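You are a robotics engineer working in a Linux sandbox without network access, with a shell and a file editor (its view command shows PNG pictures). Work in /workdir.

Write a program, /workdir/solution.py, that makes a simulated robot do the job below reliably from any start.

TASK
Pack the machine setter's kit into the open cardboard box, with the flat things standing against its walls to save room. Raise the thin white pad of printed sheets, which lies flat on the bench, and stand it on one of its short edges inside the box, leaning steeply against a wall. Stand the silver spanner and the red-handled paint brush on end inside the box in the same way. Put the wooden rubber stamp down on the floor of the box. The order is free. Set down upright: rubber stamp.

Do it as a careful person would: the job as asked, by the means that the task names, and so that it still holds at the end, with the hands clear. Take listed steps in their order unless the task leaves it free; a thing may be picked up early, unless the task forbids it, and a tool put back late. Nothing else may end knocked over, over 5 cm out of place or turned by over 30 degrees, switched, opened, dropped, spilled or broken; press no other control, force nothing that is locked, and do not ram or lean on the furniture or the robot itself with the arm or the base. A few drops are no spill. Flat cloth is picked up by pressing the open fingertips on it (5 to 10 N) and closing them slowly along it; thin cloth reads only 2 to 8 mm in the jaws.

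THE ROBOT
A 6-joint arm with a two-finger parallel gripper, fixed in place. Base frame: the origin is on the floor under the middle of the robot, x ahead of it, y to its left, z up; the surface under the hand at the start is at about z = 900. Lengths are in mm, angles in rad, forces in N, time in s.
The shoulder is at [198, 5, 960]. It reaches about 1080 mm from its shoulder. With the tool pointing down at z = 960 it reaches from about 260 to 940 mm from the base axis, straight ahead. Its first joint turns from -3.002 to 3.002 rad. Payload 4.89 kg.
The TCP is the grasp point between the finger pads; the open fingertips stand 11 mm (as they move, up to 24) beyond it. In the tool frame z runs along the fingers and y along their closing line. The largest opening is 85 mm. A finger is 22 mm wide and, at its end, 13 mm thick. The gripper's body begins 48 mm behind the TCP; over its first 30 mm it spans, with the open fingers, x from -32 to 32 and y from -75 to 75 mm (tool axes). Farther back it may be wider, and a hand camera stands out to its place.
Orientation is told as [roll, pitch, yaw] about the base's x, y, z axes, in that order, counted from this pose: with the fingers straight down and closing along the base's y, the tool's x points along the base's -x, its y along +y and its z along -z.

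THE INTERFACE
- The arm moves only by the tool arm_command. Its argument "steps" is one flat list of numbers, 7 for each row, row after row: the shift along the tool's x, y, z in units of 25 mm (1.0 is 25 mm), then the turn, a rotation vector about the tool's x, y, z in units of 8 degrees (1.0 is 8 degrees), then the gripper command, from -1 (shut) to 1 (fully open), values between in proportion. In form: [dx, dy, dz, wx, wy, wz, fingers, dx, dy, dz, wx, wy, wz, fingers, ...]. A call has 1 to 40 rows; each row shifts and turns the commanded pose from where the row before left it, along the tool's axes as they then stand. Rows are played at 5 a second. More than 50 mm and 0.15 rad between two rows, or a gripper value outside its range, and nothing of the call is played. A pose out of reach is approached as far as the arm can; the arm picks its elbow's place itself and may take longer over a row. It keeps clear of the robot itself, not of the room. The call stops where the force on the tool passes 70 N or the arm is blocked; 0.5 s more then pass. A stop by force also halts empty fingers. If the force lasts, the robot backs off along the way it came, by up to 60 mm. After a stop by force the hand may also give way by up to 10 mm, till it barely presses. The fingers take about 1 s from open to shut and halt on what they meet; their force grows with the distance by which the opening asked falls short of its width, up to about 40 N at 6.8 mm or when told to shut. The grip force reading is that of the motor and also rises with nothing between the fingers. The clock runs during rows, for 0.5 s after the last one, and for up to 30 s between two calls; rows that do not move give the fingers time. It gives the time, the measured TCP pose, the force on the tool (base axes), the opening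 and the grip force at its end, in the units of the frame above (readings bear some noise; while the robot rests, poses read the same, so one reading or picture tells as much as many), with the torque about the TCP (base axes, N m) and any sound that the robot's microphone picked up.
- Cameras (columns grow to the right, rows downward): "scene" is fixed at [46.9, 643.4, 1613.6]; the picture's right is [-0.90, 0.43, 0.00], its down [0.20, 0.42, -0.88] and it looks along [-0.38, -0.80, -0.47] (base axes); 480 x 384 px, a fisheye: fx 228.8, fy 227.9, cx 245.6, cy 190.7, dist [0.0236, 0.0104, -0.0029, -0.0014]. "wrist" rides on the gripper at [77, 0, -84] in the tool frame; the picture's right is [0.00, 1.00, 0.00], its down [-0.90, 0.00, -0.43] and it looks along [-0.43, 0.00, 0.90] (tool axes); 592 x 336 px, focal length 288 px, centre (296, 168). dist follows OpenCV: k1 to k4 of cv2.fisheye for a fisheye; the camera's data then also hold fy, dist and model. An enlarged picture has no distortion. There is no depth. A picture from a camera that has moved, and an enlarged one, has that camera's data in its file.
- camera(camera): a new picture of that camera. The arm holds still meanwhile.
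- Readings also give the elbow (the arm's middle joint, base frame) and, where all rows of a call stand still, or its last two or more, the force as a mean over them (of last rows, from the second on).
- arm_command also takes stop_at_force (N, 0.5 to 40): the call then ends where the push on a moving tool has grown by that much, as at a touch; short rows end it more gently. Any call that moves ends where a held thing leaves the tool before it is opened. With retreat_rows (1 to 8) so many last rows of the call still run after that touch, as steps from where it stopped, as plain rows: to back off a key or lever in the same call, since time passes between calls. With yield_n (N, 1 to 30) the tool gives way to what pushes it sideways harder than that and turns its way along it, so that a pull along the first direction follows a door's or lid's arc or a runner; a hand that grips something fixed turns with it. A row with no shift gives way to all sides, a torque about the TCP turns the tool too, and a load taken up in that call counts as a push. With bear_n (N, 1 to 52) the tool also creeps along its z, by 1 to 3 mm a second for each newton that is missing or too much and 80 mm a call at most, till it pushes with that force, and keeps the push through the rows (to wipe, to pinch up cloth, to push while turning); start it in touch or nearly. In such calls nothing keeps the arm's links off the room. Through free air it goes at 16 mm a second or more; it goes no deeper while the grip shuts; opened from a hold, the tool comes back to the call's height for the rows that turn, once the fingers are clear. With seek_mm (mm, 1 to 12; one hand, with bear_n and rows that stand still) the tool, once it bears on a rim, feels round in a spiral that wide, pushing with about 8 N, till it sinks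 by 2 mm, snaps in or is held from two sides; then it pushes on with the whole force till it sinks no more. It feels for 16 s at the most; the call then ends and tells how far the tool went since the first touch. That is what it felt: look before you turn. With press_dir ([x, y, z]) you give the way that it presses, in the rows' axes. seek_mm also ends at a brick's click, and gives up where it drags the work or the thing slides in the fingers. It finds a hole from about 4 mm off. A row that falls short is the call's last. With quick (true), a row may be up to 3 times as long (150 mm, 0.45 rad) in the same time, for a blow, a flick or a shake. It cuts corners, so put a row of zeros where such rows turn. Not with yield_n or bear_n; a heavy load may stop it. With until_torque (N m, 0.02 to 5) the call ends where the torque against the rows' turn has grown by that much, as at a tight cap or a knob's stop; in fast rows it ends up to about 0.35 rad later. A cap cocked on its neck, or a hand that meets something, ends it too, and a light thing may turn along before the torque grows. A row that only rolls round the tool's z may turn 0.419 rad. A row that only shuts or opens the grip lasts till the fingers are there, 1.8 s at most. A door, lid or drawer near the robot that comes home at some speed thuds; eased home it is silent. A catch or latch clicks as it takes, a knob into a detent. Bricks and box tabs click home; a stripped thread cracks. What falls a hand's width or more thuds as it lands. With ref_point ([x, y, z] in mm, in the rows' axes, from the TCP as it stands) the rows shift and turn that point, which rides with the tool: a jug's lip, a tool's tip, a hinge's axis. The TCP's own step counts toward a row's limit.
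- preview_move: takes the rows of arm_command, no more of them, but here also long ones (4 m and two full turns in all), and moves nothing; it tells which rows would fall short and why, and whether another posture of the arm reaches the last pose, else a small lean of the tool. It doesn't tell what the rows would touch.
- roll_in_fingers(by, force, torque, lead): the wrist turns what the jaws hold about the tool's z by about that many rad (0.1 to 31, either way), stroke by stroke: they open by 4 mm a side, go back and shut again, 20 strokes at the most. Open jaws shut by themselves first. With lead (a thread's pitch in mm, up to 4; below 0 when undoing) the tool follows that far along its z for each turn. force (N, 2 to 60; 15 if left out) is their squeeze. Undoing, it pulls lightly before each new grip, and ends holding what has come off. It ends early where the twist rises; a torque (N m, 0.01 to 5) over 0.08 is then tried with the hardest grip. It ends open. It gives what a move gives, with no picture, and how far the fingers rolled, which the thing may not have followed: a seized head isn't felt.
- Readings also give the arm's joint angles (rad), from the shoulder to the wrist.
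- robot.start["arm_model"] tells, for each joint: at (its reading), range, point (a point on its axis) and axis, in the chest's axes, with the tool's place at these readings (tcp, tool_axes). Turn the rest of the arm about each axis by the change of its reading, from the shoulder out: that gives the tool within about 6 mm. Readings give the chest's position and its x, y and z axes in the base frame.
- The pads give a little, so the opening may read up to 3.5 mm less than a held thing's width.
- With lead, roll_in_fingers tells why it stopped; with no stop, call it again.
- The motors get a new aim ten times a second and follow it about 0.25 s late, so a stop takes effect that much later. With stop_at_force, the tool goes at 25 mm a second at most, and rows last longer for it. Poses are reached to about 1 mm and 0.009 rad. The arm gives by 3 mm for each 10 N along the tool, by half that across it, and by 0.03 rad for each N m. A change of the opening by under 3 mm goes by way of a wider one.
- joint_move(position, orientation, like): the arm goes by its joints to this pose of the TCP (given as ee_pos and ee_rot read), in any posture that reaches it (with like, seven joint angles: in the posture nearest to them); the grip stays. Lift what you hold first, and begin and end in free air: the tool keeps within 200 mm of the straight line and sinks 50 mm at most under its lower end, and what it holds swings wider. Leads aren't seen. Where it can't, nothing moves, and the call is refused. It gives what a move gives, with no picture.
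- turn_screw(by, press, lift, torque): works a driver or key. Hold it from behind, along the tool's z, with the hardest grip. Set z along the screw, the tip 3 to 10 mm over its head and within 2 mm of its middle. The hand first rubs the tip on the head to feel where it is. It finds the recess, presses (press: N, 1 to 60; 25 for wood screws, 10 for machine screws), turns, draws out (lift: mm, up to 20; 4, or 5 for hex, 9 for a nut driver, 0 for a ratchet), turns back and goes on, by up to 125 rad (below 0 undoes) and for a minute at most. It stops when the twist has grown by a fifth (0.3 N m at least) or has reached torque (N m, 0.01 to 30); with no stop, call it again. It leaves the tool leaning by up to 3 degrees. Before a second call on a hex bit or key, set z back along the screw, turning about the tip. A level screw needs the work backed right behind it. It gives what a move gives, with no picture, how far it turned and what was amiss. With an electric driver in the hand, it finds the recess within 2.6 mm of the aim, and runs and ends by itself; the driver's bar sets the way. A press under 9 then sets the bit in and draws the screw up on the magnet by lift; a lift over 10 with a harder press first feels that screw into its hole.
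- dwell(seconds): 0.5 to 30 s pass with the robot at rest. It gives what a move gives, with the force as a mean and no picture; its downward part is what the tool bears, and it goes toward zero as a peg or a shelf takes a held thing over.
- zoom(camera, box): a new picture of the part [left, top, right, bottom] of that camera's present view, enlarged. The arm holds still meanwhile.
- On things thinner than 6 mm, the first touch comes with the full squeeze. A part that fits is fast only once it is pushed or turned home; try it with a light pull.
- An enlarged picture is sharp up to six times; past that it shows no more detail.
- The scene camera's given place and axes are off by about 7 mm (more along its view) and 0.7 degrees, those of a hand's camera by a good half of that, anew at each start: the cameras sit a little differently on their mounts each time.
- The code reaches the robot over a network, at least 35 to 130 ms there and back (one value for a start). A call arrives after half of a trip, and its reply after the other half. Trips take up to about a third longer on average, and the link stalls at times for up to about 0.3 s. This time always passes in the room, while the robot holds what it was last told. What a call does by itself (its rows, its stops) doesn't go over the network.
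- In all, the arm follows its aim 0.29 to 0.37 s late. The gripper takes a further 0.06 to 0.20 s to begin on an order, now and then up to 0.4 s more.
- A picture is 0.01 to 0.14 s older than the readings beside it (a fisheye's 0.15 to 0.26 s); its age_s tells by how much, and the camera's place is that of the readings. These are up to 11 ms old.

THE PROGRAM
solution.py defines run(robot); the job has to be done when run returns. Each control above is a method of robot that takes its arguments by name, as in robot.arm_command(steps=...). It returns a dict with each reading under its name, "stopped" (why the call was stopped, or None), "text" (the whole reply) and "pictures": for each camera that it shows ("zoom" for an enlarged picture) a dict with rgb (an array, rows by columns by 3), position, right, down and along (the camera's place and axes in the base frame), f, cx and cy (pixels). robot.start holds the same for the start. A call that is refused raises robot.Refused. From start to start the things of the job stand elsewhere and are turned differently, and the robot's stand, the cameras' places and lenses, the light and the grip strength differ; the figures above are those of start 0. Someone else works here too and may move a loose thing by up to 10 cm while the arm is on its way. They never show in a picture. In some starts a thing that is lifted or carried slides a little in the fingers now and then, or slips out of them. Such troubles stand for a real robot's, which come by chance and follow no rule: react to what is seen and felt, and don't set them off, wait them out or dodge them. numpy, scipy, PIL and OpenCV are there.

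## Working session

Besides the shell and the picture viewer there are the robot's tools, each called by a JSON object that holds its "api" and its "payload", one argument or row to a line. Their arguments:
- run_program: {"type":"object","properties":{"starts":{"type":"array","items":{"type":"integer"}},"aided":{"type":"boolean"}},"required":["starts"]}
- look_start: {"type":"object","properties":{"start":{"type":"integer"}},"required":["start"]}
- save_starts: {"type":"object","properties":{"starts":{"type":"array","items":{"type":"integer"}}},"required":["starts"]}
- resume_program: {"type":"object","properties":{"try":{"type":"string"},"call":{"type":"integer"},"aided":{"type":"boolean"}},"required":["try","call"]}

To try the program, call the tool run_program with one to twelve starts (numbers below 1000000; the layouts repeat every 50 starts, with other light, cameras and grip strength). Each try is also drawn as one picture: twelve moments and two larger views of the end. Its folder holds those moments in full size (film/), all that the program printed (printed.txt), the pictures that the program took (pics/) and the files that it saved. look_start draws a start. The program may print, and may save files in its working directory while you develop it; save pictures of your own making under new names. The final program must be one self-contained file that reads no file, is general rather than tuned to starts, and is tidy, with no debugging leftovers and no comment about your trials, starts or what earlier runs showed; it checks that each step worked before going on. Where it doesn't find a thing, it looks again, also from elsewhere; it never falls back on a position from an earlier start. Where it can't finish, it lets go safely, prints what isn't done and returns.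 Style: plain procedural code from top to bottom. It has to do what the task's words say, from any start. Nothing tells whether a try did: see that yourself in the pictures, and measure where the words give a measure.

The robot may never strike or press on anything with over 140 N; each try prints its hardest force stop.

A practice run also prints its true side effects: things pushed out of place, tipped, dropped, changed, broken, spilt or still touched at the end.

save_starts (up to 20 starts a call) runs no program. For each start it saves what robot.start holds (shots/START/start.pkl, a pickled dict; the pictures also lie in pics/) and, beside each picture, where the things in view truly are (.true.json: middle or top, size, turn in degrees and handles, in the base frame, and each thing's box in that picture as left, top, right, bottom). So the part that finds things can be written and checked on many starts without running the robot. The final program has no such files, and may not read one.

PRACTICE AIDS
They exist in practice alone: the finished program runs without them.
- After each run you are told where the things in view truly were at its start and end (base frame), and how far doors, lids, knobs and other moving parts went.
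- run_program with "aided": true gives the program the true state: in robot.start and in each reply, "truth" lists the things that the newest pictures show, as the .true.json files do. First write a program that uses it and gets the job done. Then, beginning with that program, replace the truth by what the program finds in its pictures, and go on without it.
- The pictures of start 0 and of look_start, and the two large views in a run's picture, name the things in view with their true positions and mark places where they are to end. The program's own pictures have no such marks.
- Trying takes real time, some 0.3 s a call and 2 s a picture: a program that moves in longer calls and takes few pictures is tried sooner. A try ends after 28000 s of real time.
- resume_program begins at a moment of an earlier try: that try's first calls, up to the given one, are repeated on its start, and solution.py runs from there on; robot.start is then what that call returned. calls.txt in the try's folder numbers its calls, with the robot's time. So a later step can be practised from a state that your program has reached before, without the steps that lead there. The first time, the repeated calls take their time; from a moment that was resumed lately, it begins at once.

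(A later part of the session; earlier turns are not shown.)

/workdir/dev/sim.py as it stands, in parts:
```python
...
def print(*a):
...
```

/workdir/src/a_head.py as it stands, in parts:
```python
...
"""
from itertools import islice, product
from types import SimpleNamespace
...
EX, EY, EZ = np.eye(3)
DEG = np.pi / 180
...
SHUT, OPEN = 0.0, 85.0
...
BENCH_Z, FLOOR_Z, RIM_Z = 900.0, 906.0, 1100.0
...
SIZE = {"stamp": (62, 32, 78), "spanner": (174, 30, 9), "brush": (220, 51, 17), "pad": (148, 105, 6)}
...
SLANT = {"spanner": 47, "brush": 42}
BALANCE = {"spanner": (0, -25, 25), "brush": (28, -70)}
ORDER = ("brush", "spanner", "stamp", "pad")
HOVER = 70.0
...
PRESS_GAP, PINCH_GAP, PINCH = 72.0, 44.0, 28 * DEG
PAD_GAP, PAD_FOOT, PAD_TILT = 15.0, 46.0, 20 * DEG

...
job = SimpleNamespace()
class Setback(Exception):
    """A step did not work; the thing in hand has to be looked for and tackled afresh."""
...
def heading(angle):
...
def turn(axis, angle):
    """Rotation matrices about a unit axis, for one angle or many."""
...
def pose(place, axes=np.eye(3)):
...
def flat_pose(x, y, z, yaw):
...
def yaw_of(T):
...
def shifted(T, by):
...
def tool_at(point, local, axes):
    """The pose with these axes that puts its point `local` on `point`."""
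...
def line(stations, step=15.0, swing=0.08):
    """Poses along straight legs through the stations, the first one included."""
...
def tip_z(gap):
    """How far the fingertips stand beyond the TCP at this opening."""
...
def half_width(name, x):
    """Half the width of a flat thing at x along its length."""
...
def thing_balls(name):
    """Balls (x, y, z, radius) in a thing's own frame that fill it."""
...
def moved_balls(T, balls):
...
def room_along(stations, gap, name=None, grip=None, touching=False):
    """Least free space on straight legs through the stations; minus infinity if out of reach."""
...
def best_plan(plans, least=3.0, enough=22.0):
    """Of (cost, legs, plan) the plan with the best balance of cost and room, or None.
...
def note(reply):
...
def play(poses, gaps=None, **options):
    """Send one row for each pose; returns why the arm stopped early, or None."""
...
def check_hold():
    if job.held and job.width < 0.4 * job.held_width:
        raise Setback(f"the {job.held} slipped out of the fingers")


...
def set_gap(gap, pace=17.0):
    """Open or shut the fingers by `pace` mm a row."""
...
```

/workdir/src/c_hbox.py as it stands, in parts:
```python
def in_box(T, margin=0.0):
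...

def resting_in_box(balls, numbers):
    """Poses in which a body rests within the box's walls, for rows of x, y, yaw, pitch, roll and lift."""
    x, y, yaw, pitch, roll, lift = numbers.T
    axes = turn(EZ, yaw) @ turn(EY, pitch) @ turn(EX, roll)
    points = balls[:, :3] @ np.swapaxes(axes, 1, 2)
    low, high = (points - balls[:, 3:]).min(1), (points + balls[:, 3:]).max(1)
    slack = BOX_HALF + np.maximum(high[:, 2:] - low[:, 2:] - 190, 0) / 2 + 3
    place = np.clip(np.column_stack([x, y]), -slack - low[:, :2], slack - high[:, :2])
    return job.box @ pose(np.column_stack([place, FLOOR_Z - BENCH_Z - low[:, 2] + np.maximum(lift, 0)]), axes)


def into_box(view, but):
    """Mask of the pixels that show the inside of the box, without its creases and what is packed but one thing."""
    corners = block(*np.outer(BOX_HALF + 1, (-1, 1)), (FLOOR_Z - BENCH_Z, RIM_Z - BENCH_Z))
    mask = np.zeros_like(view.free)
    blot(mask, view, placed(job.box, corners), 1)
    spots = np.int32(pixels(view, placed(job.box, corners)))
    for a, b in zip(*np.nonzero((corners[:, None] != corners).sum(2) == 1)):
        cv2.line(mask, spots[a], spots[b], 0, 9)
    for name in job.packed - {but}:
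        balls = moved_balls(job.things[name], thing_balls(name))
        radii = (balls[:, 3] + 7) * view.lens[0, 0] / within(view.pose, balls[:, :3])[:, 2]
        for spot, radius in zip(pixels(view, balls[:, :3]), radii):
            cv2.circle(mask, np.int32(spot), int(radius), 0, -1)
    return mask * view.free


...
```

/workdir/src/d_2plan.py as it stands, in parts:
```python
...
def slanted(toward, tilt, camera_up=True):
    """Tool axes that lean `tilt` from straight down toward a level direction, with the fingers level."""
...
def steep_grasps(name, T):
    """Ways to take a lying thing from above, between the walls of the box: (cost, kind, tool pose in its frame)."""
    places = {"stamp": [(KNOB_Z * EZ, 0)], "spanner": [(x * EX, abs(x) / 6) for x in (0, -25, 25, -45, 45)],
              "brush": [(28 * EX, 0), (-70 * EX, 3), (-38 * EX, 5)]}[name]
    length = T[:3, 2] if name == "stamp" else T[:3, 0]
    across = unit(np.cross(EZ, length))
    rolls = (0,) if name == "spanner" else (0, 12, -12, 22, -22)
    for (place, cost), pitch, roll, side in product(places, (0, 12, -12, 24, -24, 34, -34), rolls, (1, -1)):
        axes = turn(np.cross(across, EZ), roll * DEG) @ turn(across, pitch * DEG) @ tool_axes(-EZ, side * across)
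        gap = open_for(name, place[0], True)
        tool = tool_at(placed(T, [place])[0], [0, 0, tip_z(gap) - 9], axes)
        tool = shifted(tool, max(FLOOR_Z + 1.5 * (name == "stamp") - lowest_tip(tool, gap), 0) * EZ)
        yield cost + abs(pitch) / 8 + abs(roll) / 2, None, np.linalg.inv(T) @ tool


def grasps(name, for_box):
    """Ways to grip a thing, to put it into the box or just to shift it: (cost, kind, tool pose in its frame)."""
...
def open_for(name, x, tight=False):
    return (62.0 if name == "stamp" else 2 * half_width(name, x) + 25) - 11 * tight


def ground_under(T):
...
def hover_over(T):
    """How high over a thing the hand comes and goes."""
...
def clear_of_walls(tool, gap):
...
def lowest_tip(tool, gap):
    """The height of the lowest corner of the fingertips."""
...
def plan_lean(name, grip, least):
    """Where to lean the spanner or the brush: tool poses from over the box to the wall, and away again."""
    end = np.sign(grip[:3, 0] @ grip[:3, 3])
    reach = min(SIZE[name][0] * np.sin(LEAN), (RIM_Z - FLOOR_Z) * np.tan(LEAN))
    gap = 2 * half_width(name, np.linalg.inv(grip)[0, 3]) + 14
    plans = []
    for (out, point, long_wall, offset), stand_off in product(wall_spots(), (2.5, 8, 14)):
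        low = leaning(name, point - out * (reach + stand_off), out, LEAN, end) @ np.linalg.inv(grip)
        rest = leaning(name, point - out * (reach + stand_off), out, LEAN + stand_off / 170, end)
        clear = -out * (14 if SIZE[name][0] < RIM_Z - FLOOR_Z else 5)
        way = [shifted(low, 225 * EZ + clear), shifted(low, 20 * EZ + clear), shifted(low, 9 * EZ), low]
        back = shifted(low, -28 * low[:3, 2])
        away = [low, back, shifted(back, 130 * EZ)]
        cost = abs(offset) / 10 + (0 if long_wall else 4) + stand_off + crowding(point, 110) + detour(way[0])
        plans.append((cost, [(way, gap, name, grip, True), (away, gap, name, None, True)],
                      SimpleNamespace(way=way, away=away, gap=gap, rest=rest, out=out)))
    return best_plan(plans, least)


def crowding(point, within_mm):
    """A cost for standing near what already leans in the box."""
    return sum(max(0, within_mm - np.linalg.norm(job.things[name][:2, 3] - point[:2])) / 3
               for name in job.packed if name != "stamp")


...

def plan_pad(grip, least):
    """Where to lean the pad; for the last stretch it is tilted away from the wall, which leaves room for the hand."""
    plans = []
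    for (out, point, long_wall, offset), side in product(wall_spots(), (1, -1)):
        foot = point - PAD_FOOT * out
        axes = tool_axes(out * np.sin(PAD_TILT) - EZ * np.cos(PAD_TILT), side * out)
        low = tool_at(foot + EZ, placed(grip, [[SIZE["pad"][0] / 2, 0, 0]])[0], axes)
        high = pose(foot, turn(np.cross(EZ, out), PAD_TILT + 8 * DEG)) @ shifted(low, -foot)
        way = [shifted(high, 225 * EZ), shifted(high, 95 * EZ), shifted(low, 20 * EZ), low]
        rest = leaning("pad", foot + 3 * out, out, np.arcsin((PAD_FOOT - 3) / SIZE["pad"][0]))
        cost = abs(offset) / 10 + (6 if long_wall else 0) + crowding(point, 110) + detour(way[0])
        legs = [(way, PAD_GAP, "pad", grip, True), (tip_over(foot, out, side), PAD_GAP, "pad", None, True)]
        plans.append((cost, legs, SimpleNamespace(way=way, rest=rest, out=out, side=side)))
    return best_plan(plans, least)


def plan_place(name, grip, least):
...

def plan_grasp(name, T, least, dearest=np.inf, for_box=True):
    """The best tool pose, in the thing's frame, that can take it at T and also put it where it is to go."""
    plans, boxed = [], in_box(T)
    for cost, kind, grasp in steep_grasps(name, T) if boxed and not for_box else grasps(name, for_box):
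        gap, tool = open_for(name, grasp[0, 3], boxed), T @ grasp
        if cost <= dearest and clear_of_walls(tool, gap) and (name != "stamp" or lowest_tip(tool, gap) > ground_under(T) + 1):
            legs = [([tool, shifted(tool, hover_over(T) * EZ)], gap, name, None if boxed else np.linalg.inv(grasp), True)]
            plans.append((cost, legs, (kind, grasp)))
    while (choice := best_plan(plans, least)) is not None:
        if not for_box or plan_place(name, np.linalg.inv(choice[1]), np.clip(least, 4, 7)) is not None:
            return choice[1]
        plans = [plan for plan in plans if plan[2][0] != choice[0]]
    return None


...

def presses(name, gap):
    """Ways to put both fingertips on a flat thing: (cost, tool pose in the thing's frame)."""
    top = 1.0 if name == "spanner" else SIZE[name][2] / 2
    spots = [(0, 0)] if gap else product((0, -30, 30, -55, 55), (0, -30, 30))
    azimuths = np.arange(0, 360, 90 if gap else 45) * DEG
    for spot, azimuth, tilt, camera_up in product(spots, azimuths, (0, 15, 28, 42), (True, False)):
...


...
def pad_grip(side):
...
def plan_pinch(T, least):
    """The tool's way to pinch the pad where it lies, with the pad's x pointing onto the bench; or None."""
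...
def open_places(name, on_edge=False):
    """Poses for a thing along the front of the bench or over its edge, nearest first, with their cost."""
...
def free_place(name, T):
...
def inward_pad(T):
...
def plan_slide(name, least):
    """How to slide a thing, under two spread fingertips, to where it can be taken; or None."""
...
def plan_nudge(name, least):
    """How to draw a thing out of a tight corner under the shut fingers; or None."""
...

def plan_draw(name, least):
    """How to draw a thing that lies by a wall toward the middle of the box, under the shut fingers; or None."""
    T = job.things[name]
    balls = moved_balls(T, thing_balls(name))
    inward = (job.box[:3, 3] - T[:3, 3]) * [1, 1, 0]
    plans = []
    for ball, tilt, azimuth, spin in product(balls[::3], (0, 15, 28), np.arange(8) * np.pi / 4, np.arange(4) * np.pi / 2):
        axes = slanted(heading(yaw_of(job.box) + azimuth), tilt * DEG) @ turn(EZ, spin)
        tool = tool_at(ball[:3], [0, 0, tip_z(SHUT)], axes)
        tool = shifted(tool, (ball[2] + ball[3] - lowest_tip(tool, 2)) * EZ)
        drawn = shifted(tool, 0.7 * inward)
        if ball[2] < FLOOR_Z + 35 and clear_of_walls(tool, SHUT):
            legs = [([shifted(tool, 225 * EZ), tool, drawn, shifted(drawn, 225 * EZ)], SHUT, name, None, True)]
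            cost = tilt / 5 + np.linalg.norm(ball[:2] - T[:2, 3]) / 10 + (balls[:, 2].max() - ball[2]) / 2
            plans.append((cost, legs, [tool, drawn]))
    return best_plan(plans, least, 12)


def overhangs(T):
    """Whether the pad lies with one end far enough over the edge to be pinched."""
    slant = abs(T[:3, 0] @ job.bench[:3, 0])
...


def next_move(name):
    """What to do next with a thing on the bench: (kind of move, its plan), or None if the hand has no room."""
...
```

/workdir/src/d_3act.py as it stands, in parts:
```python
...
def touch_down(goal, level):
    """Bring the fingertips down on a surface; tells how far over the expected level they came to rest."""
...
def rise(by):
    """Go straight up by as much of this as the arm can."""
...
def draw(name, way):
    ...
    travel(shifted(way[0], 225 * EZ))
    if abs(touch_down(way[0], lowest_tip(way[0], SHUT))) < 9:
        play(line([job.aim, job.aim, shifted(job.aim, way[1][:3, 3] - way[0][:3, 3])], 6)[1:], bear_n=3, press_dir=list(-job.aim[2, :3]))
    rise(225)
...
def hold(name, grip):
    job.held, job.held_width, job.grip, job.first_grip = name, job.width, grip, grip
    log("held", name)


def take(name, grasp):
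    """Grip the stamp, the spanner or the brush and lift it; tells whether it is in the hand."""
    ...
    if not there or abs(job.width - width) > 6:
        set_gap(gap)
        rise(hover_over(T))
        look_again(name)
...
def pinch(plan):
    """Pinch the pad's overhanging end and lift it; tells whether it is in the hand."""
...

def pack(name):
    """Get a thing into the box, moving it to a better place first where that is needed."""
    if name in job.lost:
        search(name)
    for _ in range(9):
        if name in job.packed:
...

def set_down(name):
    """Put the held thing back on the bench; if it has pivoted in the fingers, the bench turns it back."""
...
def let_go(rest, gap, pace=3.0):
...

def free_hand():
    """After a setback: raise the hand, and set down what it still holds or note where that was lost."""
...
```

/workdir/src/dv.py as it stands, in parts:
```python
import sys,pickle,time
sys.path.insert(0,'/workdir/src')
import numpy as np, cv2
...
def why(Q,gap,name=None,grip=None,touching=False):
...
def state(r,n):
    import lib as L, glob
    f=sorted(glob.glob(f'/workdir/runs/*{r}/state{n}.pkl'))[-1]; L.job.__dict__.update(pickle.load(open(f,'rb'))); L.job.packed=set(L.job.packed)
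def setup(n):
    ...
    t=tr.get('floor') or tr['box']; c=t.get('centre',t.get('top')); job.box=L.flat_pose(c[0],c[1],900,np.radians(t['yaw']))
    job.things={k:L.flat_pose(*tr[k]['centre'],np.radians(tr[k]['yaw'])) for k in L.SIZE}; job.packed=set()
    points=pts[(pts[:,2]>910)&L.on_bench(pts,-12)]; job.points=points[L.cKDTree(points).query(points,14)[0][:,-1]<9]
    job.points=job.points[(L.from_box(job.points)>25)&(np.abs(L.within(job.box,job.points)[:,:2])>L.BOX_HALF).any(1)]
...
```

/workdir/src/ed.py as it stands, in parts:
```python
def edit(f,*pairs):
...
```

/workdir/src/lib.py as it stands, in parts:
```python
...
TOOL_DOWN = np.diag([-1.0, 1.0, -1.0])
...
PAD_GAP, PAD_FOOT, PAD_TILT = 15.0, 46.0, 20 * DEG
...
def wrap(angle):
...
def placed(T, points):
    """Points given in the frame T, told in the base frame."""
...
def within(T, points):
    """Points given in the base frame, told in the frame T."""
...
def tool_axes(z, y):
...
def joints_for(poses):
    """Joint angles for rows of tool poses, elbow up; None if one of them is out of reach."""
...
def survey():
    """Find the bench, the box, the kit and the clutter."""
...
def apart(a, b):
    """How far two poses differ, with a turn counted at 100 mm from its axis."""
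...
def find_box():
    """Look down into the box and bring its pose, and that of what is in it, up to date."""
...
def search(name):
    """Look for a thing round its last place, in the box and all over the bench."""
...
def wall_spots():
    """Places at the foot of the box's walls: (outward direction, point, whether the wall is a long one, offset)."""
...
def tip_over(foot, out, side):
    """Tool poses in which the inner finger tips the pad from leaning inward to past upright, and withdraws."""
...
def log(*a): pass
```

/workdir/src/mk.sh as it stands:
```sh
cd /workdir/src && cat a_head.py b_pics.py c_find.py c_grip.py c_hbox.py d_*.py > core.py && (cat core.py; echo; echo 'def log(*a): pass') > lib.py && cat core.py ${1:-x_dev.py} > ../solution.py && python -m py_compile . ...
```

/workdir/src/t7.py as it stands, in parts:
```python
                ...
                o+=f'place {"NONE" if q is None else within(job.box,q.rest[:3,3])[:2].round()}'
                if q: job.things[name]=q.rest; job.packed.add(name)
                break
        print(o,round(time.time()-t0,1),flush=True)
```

```bash
cd /workdir/src; cat > /tmp/e1.py <<'EOF'
import sys; sys.path.insert(0,'/workdir/src')
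from ed import edit
edit('a_head.py',
('ORDER = ("brush", "spanner", "stamp", "pad")','ORDER = ("stamp", "brush", "spanner", "pad")\nMOST_MOVES = 24'),
('from itertools import islice, product','from itertools import combinations, islice, product'),
('''    if job.held and job.width < 0.4 * job.held_width:
        raise Setback(f"the {job.held} slipped out of the fingers")
''','''    """If the fingers have lost what they held, note over which place that was."""
    if job.held and job.width < 0.4 * job.held_width:
        name, job.held = job.held, None
        job.things[name] = flat_pose(*(job.tool @ job.grip)[:2, 3], BENCH_Z + SIZE[name][2] / 2, 0)
        job.lost.add(name)
        raise Setback(f"the {name} slipped out of the fingers")
'''))
edit('c_hbox.py',
('''    """Mask of the pixels that show the inside of the box, without its creases and what is packed but one thing."""''',
 '''    """Mask of the pixels that show the inside of the box, without its creases and all known things but one."""'''),
('''    for name in job.packed - {but}:
        balls''','''    for name in boxed_things() - job.lost - {but}:
        balls'''),
('''def resting_in_box(''','''def boxed_things():
    return {name for name, T in job.things.items() if in_box(T)}


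def resting_in_box('''))
edit('d_2plan.py',
('''    rolls = (0,) if name == "spanner" else (0, 12, -12, 22, -22)''','''    rolls = (0, 12, -12, 22, -22) if name == "stamp" else (0,)'''),
('''[(28 * EX, 0), (-70 * EX, 3), (-38 * EX, 5)]''','''[(28 * EX, 0), (-38 * EX, 6), (-70 * EX, 10)]'''),
('''    return (62.0 if name == "stamp" else 2 * half_width(name, x) + 25) - 11 * tight''','''    return (62.0 if name == "stamp" else 2 * half_width(name, x) + 25) - 7 * tight'''),
(('def plan_grasp(','def presses('),'''def fits_box(name, kind, grip, least):
    """Whether the box has a place for a thing that is held in this kind of grip."""
    key = (name, kind, np.clip(least, 4, 7))
    if key not in job.fits:
        job.fits[key] = plan_place(name, grip, key[2]) is not None
    return job.fits[key]


def box_has_room(name):
    if name == "pad":
        return fits_box(name, None, pad_grip(1), 4)
    return any(fits_box(name, kind, np.linalg.inv(grasp), 4) for _, kind, grasp in grasps(name, True))


def bad_luck(tool):
    """A cost for trying again what has not worked."""
    return sum(20 for failed in job.failed if apart(failed, tool) < 20)


def best_grasp(name, T, choices, least):
    """Of these (cost, kind, tool pose in the thing's frame) the best (kind, pose) for a thing at T, or None."""
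    plans, boxed = [], in_box(T)
    for cost, kind, grasp in choices:
        gap, tool = open_for(name, grasp[0, 3], boxed), T @ grasp
        if clear_of_walls(tool, gap) and (name != "stamp" or lowest_tip(tool, gap) > ground_under(T) + 1):
            legs = [([tool, shifted(tool, hover_over(T) * EZ)], gap, name, None if boxed else np.linalg.inv(grasp), True)]
            plans.append((cost + bad_luck(tool), legs, (kind, grasp)))
    return best_plan(plans, least)


def plan_grasp(name, T, least, dearest=np.inf, for_box=True):
    """The best tool pose, in the thing's frame, that can take it at T and, with for_box, also put it there."""
    choices = steep_grasps(name, T) if in_box(T) and not for_box else grasps(name, for_box)
    choices = [choice for choice in choices if choice[0] <= dearest]
    while (best := best_grasp(name, T, choices, least)) is not None:
        if not for_box or fits_box(name, best[0], np.linalg.inv(best[1]), least):
            return best[1]
        choices = [choice for choice in choices if choice[1] != best[0]]
    return None


def plan_set_down(name, grip, choosy=True):
    """Where on the bench to put a held thing, if choosy so that it can be taken well from there.

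    A stamp that lay in the box is put down as it lay, and stood up with the next grip.
    """
    gap, T = open_for(name, np.linalg.inv(grip)[0, 3]), job.things[name]
    lying = name == "stamp" and in_box(T) and T[2, 2] < 0.5
    for _, goal in open_places(name):
        if lying:
            goal = pose([*goal[:2, 3], T[2, 3] - FLOOR_Z + BENCH_Z], goal[:3, :3] @ T[:3, :3])
        low = goal @ np.linalg.inv(grip)
        way = [shifted(low, 1.5 * HOVER * EZ), low]
        if free_place(name, goal) and room_along(way, gap, name, grip, True) > 9:
            choices = (choice for choice in grasps(name, not lying) if choice[0] <= (15 if lying else 5))
            choices = (choice for choice in choices if job.fits.get((name, choice[1], 7), True))
            if not choosy or best_grasp(name, goal, choices, 12) is not None:
                return SimpleNamespace(way=way, gap=gap, rest=goal)
    return None


'''),
(('def plan_draw(','def overhangs('),'''def plan_draw(name, least):
    """How to draw a thing that lies by a wall toward the middle of the box, under the shut fingers; or None."""
    T = job.things[name]
    balls = moved_balls(T, thing_balls(name))
    balls = balls[:8] if name == "stamp" else balls[np.abs(thing_balls(name)[:, 1]) < 10][::2]
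    plans = []
    for ball, tilt, azimuth, spin in product(balls, (0, 15, 28), np.arange(8) * np.pi / 4, np.arange(4) * np.pi / 2):
        axes = slanted(heading(yaw_of(job.box) + azimuth), tilt * DEG) @ turn(EZ, spin)
        tool = tool_at(ball[:3], [0, 0, tip_z(SHUT)], axes)
        tool = shifted(tool, (ball[2] + ball[3] - lowest_tip(tool, 2)) * EZ)
        drawn = shifted(tool, 0.85 * (job.box[:3, 3] - T[:3, 3]) * [1, 1, 0])
        if ball[2] < FLOOR_Z + 60 and clear_of_walls(tool, SHUT):
            legs = [([shifted(tool, 225 * EZ), tool, drawn, shifted(drawn, 225 * EZ)], SHUT, name, None, True)]
            cost = tilt / 5 + np.linalg.norm(ball[:2] - T[:2, 3]) / 6 + (balls[:, 2].max() - ball[2]) / 2
            plans.append((cost + bad_luck(tool), legs, [tool, drawn]))
    return best_plan(plans, least, 14)


'''),
(('def next_move(',''),'''def move_in_box(name):
    """What to do next with a thing that has fallen over in the box: (kind of move, its plan), or None."""
    T = job.things[name]
    for least in (9, 4, 0) if name != "pad" else ():
        if (grasp := plan_grasp(name, T, least)) is not None:
            return "take", grasp
        grasp = plan_grasp(name, T, least, for_box=False)
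        if grasp is not None and (bad_luck(T @ grasp) == 0 or least == 0):
            return "shift", grasp
        if not in_box(T, -88) and (plan := plan_draw(name, least)) is not None:
            return "draw", plan
    return None


def move_on_bench(name):
    """What to do next with a thing on the bench: (kind of move, its plan), or None."""
    T = job.things[name]
    for least, dearest in ((10, 8), (4, np.inf), (-3, np.inf)) if box_has_room(name) else ():
        if name == "pad":
            if overhangs(T) and (plan := plan_pinch(inward_pad(T), least)) is not None:
                return "pinch", plan
        elif (grasp := plan_grasp(name, T, least, dearest)) is not None:
            return "take", grasp
        elif (grasp := plan_grasp(name, T, least, for_box=False)) is not None:
            if plan_set_down(name, np.linalg.inv(grasp)) is not None:
                return "shift", grasp
        if name in ("pad", "spanner") and (plan := plan_slide(name, least)) is not None:
            return "slide", plan
        if name != "stamp" and least < 10 and (plan := plan_nudge(name, least)) is not None:
            return "slide", plan
    return None


def next_move(name):
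    job.fits = {}
    return move_in_box(name) if in_box(job.things[name]) else move_on_bench(name)


def plan_unpack(name):
    """Which packed thing to take out again so that this one gets room, and how: (its name, grasp), or None."""
    things, packed = job.things, job.packed
    movable = [other for other in ORDER[:3] if other in packed]
    for out in [out for count in (1, 2, 3) for out in combinations(movable, count)]:
        job.things = {other: T for other, T in things.items() if other not in out}
        job.packed, job.fits = packed - set(out), {}
        helps = move_in_box(name) is not None if in_box(things[name]) else box_has_room(name)
        job.things, job.packed = things, packed
        for other in out if helps else ():
            best = best_grasp(other, things[other], grasps(other, True), 3)
            if best is not None:
                return other, best[1]
    return None
'''))
edit('d_3act.py',
('''    if abs(touch_down(way[0], lowest_tip(way[0], SHUT))) < 9:
        play(''','''    job.failed.append(way[0])
    if -9 < touch_down(way[0], lowest_tip(way[0], SHUT)) < 20:
        play('''),
('''        set_gap(gap)
        rise(hover_over(T))''','''        job.failed.append(tool)
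        set_gap(gap)
        rise(hover_over(T))'''),
('''    job.held, job.held_width, job.grip, job.first_grip = name, job.width, grip, grip
''','''    job.held, job.held_width, job.grip, job.first_grip = name, job.width, grip, grip
    job.packed.discard(name)
'''),
(('def pack(name)','def set_down('),''),
('''    job.packed.add(name)
    if name == "stamp":''','''    job.packed.add(name)
    if name == "stamp":'''),
(('def free_hand(',''),'''def advance(name):
    """Make one move toward getting a thing into the box; tells whether there was any to make."""
    if name in job.lost:
        search(name)
        return True
    kind, plan = next_move(name) or (None, None)
    log("move", name, kind)
    if kind in ("slide", "draw"):
        (slide if kind == "slide" else draw)(name, plan)
    elif kind is not None:
        if pinch(plan) if kind == "pinch" else take(name, plan):
            (set_down if kind == "shift" else put_in)(name)
    elif (in_box(job.things[name]) or not box_has_room(name)) and (unpack := plan_unpack(name)) is not None:
        log("move", unpack[0], "unpack")
        if take(*unpack):
            set_down(unpack[0])
    else:
        job.lost.add(name)
        raise Setback(f"the hand has no room to take the {name}")


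def free_hand():
    """After a setback: raise the hand and set down what it still holds, if need be right below."""
    for _ in range(3):
        try:
            rise(60 if job.held else 100)
            return set_down(job.held) if job.held else None
        except Setback as setback:
            log("setback", "free", str(setback))
    if job.held:
        name, middle = job.held, (job.tool @ job.grip)[:3, 3]
        if play(line([job.aim, shifted(job.aim, (BENCH_Z - middle[2]) * EZ)], 5)[1:], stop_at_force=3):
            let_go(job.tool @ job.grip, job.width + 14)
            job.lost.add(name)
            rise(150)


def pack_all():
    """Work on the things in their order, but first on those that lie in the way in the box."""
    moves, troubles = dict.fromkeys(ORDER, 0), {}
    while todo := [name for name in ORDER if name not in job.packed and moves[name] < MOST_MOVES]:
        name = min((name for name in todo if name in boxed_things()), key=moves.get, default=todo[0])
        moves[name] += 1
        try:
            advance(name)
        except Setback as setback:
            log("setback", name, str(setback))
            troubles[name] = setback
            moves[name] += 0 if "slipped" in str(setback) else 4
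            free_hand()
        if job.held:
            break
    return troubles


def run(robot):
    job.__dict__.update(robot=robot, camera_fix=np.eye(4), calibrated=False, cast=0, gap=OPEN, held=None, things={},
                        packed=set(), lost=set(), failed=[], fits={}, dice=np.random.default_rng(1))
    note(robot.start)
    job.aim = job.tool
    try:
        survey()
        job.lost = set(SIZE) - set(job.things)
        find_box()
        troubles = pack_all()
    except (Setback, robot.Refused) as setback:
        troubles = dict.fromkeys(ORDER, setback)
    for name in ORDER:
        if name not in job.packed:
            print(f"Not done: the {name} is not packed ({troubles.get(name, 'no move got it there')}).")
    log("END", job.packed)
'''))
edit('d_3act.py',('''box; tells whether there was any to make."""
    if name in job.lost:
        search(name)
        return True''','''box."""
    if name in job.lost:
        return search(name)'''))
edit('dv.py',('job.packed=set()\n','job.packed=set(); job.failed=[]; job.lost=set(); job.fits={}\n'),('L.job.packed=set(L.job.packed)',"L.job.packed=set(L.job.packed); L.job.__dict__.setdefault('failed',[]); L.job.fits={}"))
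EOF
python /tmp/e1.py; sh mk.sh; (python t7.py 9 27 20 23 43 > /tmp/a.txt &  python t7.py 12 17 5 0 28 > /tmp/b.txt; wait); cat /tmp/a.txt /tmp/b.txt | sed -E 's/\([^)]*\) //g' | cut -c1-120 | paste - - - - | sed -E 's/ +/ /g'
```

```text
9 stamp shift take place [0. 0.] 1.0	9 brush shift take place [100. -0.] 0.6	9 spanner shift take place [-0. 74.] 0.9	9 pad slide 72.0 2 pinch place [-106. 0.] 0.9
27 stamp take place [0. 0.] 0.3	27 brush take place [100. -0.] 0.4	27 spanner shift take place [-104. 0.] 1.5	27 pad NONE 0.5
20 stamp take place [0. 0.] 0.3	20 brush shift take place [100. -0.] 0.9	20 spanner slide 72.0 2 take place [-104. 0.] 0.9	20 pad NONE 1.0
23 stamp take place [0. 0.] 0.3	23 brush shift take place [100. 0.] 1.0	23 spanner take place [ 0. -74.] 0.5	23 pad slide 72.0 3 pinch place [-106. 0.] 1.0
43 stamp take place [0. 0.] 0.3	43 brush take place [-100. -0.] 0.4	43 spanner shift shift take place [-0. 74.] 2.5	43 pad slide 72.0 2 pinch place [106. 0.] 2.0
12 stamp take place [0. 0.] 0.3	12 brush shift take place [100. 0.] 0.8	12 spanner shift take place [-104. -0.] 0.7	12 pad NONE 0.6
17 stamp NONE 2.2	17 brush take place [ -0. -70.] 0.1	17 spanner take place [104. 12.] 1.1	17 pad NONE 0.7
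5 stamp take place [20. 0.] 1.5	5 brush take place [-30. -70.] 0.4	5 spanner take place [-104. 0.] 0.5	5 pad slide 72.0 2 pinch place [106. 0.] 1.2
0 stamp take place [0. 0.] 0.3	0 brush take place [-100. -0.] 0.4	0 spanner shift take place [104. 0.] 0.8	0 pad NONE 0.5
28 stamp shift take place [0. 0.] 1.4	28 brush shift take place [100. -0.] 0.8	28 spanner shift take place [-104. 0.] 1.2	28 pad NONE 0.7
```

```bash
cd /workdir/src; cat > t29.py <<'EOF'
from dv import *
from lib import *
for n in sys.argv[1:]:
    setup(n); job.dice=np.random.default_rng(1); job.aim=pose([200,-500,1300],TOOL_DOWN)
    for name in ORDER[:3]:
        for _ in range(3):
            m=next_move(name)
            if m is None: break
            k,p=m
            if k=='slide': job.things[name]=p.way[-1]
            elif k=='shift': job.things[name]=plan_set_down(name,np.linalg.inv(p)).rest
            else:
                grip=np.linalg.inv(p); q=plan_place(name,grip,7) or plan_place(name,grip,3)
                job.things[name]=q.rest; job.packed.add(name); print(name,within(job.box,q.rest[:3,3]).round(),round(np.degrees(wrap(yaw_of(q.rest)-yaw_of(job.box)))))
                break
    grip=pad_grip(1)
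    for (out, point, long_wall, offset), side in product(wall_spots(), (1, -1)):
        if offset: continue
        foot = point - PAD_FOOT * out
        axes = tool_axes(out * np.sin(PAD_TILT) - EZ * np.cos(PAD_TILT), side * out)
        low = tool_at(foot + EZ, placed(grip, [[SIZE["pad"][0] / 2, 0, 0]])[0], axes)
        high = pose(foot, turn(np.cross(EZ, out), PAD_TILT + 8 * DEG)) @ shifted(low, -foot)
        way = [shifted(high, 225 * EZ), shifted(high, 95 * EZ), shifted(low, 20 * EZ), low]
        print(within(job.box,point).round(),side,why(joints_for(line(way)),PAD_GAP,'pad',grip,True),'|',why(joints_for(line(tip_over(foot,out,side))),PAD_GAP,'pad',None,True))
EOF
python t29.py 27 0 | sed -E 's/ +/ /g'
```

```text
stamp [ 0. 0. 45.] 0
brush [100. -0. 115.] -180
spanner [-104. 0. 91.] 0
[130. -0. 6.] 1 other -9 row 16/20 [ 7. 0. 133. 3.] at [294. 17. 49.] total -9 | other -11 row 8/18 [-4. 14. 17. 7.] at [323. 4. 167.] total -11
[130. -0. 6.] -1 other -9 row 16/20 [ -7. 0. 133. 3.] at [294. 17. 49.] total -9 | other -11 row 8/18 [ 4. -14. 17. 7.] at [323. 4. 167.] total -11
[ 0. 101. 6.] 1 box 4 row 19/20 [ 0. -63. -86. 13.] at [208. -70. 205.] total 4 | box 8 row 0/18 [ 0. -63. -86. 13.] at [208. -65. 205.] total 8
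[ 0. 101. 6.] -1 unreachable | box 8 row 0/18 [ 0. 63. -86. 13.] at [208. -65. 205.] total 8
[-131. 0. 6.] 1 other -6 row 19/20 [ -7. 0. 144. 3.] at [130. 26. 10.] total -6 | other -1 row 7/18 [-4. 14. 17. 7.] at [102. 25. 154.] total -1
[-131. 0. 6.] -1 other -6 row 19/20 [ 7. 0. 144. 3.] at [130. 26. 10.] total -6 | other -1 row 7/18 [ 4. -14. 17. 7.] at [102. 25. 154.] total -1
[ -0. -100. 6.] 1 box 4 row 19/20 [ 0. -63. -86. 13.] at [217. 99. 205.] total 4 | box 8 row 0/18 [ 0. -63. -86. 13.] at [217. 94. 205.] total 8
[ -0. -100. 6.] -1 box 4 row 19/20 [ 0. 63. -86. 13.] at [217. 99. 205.] total 4 | box 8 row 0/18 [ 0. 63. -86. 13.] at [217. 94. 205.] total 8
stamp [ 0. 0. 45.] 0
brush [-100. -0. 115.] 0
spanner [104. 0. 91.] -180
[130. 0. 6.] 1 other -6 row 19/20 [ -7. 0. 144. 3.] at [126. -54. 10.] total -6 | other -1 row 7/18 [-4. 14. 17. 7.] at [ 98. -52. 154.] total -1
[130. 0. 6.] -1 other -6 row 19/20 [ 7. 0. 144. 3.] at [126. -54. 10.] total -6 | other -1 row 7/18 [ 4. -14. 17. 7.] at [ 98. -52. 154.] total -1
[ 0. 100. 6.] 1 unreachable | box 8 row 0/18 [ 0. -63. -86. 13.] at [220. 3. 205.] total 8
[ 0. 100. 6.] -1 box 4 row 19/20 [ 0. 63. -86. 13.] at [221. 8. 205.] total 4 | box 8 row 0/18 [ 0. 63. -86. 13.] at [220. 3. 205.] total 8
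[-130. -0. 6.] 1 unreachable | other -11 row 8/18 [-4. 14. 17. 7.] at [ 315. -100. 167.] total -11
[-130. -0. 6.] -1 unreachable | other -11 row 8/18 [ 4. -14. 17. 7.] at [ 315. -100. 167.] total -11
[ -0. -100. 6.] 1 box 4 row 19/20 [ 0. -63. -86. 13.] at [ 192. -159. 205.] total 4 | box 8 row 0/18 [ 0. -63. -86. 13.] at [ 193. -155. 205.] total 8
[ -0. -100. 6.] -1 unreachable | box 8 row 0/18 [ 0. 63. -86. 13.] at [ 193. -155. 205.] total 8
```

```bash
cd /workdir/src; cat > /tmp/e1.py <<'EOF'
import sys; sys.path.insert(0,'/workdir/src')
from ed import edit
edit('a_head.py',('PAD_GAP, PAD_FOOT, PAD_TILT = 15.0, 46.0, 20 * DEG','PAD_GAP, PAD_FOOT, PAD_TILT = 15.0, 46.0, 15 * DEG'))
edit('d_2plan.py',
(('def crowding(','def plan_pad('),'''def crowding(name, point):
    """A cost for standing near what already leans in the box, or where the pad is to lean."""
    places = [job.things[other] for other in job.packed - {"stamp"}]
    if name != "pad" and "pad" not in job.packed and job.pad_place is not None:
        places.append(job.box @ job.pad_place)
    return sum(max(0, 110 - np.linalg.norm(T[:2, 3] - point[:2])) / 3 for T in places)


def tip_over(foot, out, side):
    """Tool poses in which the inner finger tips the pad from leaning inward to past upright, and withdraws."""
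    poses = []
    for share in np.linspace(0, 1, 8):
        lean, tilt = PAD_TILT - share * (PAD_TILT + 5 * DEG), PAD_TILT + share * 5 * DEG
        tip = foot - 3 * out + (EZ * np.cos(lean) - out * np.sin(lean)) * (122 + 13 * share)
        axes = tool_axes(out * np.sin(tilt) - EZ * np.cos(tilt), side * out)
        poses.append(tool_at(tip, [0, -side * PAD_GAP / 2, tip_z(PAD_GAP)], axes))
    return poses + [shifted(poses[-1], 25 * EZ), shifted(poses[-1], 130 * EZ)]


'''),
('stand_off + crowding(point, 110)','stand_off + crowding(name, point)'),
('(6 if long_wall else 0) + crowding(point, 110)','(6 if long_wall else 0) + crowding("pad", point)'),
('''    job.fits = {}
    return move_in_box''','''    job.fits = {}
    if name in SLANT and (plan := plan_pad(pad_grip(1), 4)) is not None:
        job.pad_place = np.linalg.inv(job.box) @ plan.rest
    return move_in_box'''))
edit('d_3act.py',('failed=[], fits={}, dice','failed=[], fits={}, pad_place=None, dice'))
edit('dv.py',('job.failed=[]; job.lost','job.failed=[]; job.pad_place=None; job.lost'),("L.job.fits={}","L.job.fits={}; L.job.__dict__.setdefault('pad_place',None)"))
EOF
python /tmp/e1.py; sh mk.sh; (python t7.py 9 27 20 23 43 > /tmp/a.txt &  python t7.py 12 17 5 0 28 > /tmp/b.txt; wait); cat /tmp/a.txt /tmp/b.txt | sed -E 's/\([^)]*\) //g' | cut -c1-120 | paste - - - - | sed -E 's/ +/ /g';  python t29.py 0 | sed -E 's/ +/ /g'
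```

```text
9 stamp shift take place [0. 0.] 1.0	9 brush shift take place [100. -0.] 1.7	9 spanner shift take place [-0. 74.] 1.8	9 pad slide 72.0 2 pinch place [-106. 0.] 1.0
27 stamp take place [0. 0.] 0.3	27 brush take place [100. -0.] 1.1	27 spanner shift take place [ -0. -74.] 2.5	27 pad slide 72.0 2 pinch place [-106. 0.] 1.3
20 stamp take place [0. 0.] 0.4	20 brush shift take place [100. -0.] 3.1	20 spanner slide 72.0 2 take place [ -0. -74.] 2.8	20 pad slide 72.0 2 pinch place [-106. -0.] 1.9
23 stamp take place [0. 0.] 0.3	23 brush shift take place [42. 70.] 2.5	23 spanner take place [ 0. -74.] 0.7	23 pad slide 72.0 3 pinch place [-106. 0.] 1.0
43 stamp take place [0. 0.] 0.3	43 brush take place [-100. -0.] 1.0	43 spanner shift shift take place [-0. 74.] 4.2	43 pad slide 72.0 2 pinch place [106. 0.] 2.3
12 stamp take place [0. 0.] 0.3	12 brush shift take place [-100. -0.] 2.4	12 spanner shift take place [ -0. -74.] 2.2	12 pad slide 72.0 2 pinch place [106. -0.] 1.4
17 stamp NONE 2.2	17 brush take place [ -0. -70.] 0.9	17 spanner take place [-101. 12.] 1.5	17 pad slide 72.0 2 pinch place [106. -0.] 1.3
5 stamp take place [20. 0.] 1.5	5 brush take place [-30. -70.] 1.1	5 spanner take place [-104. 0.] 0.9	5 pad slide 72.0 2 pinch place [106. 0.] 1.3
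0 stamp take place [0. 0.] 0.3	0 brush take place [-100. -0.] 1.2	0 spanner shift take place [ 0. -74.] 2.5	0 pad slide 72.0 2 pinch place [106. 0.] 2.0
28 stamp shift take place [0. 0.] 1.4	28 brush shift take place [-100. -0.] 2.6	28 spanner shift take place [104. -0.] 3.6	28 pad slide 72.0 2 pinch place [ -0. -76.] 2.2
stamp [ 0. 0. 45.] 0
brush [-100. -0. 115.] 0
spanner [ 0. -74. 91.] 90
[130. 0. 6.] 1 box 23 row 18/19 [ 0. 63. -44. 13.] at [112. -59. 208.] total 23 | box 9 row 7/18 [ 0. 28. -26. 12.] at [ 99. -57. 199.] total 9
[130. 0. 6.] -1 box 23 row 18/19 [ 0. -63. -44. 13.] at [112. -59. 208.] total 23 | box 9 row 7/18 [ 0. -28. -26. 12.] at [ 99. -57. 199.] total 9
[ 0. 100. 6.] 1 other 19 row 18/19 [-7. 0. 74. 3.] at [ 193. -109. 78.] total 19 | box 9 row 7/18 [ 0. 28. -26. 12.] at [ 193. -154. 199.] total 9
[ 0. 100. 6.] -1 other 19 row 18/19 [-7. 0. 74. 3.] at [ 207. -112. 78.] total 19 | box 9 row 7/18 [ 0. -28. -26. 12.] at [ 193. -154. 199.] total 9
[-130. -0. 6.] 1 unreachable | other -11 row 8/18 [-4. 14. 17. 7.] at [ 315. -100. 167.] total -11
[-130. -0. 6.] -1 unreachable | other -11 row 8/18 [ 4. -14. 17. 7.] at [ 315. -100. 167.] total -11
[ -0. -100. 6.] 1 other -5 row 18/19 [ 7. 0. 144. 3.] at [209. -22. 10.] total -5 | other -1 row 7/18 [ 4. 14. 17. 7.] at [216. 5. 154.] total -1
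[ -0. -100. 6.] -1 unreachable | other -1 row 7/18 [ -4. -14. 17. 7.] at [216. 5. 154.] total -1
```

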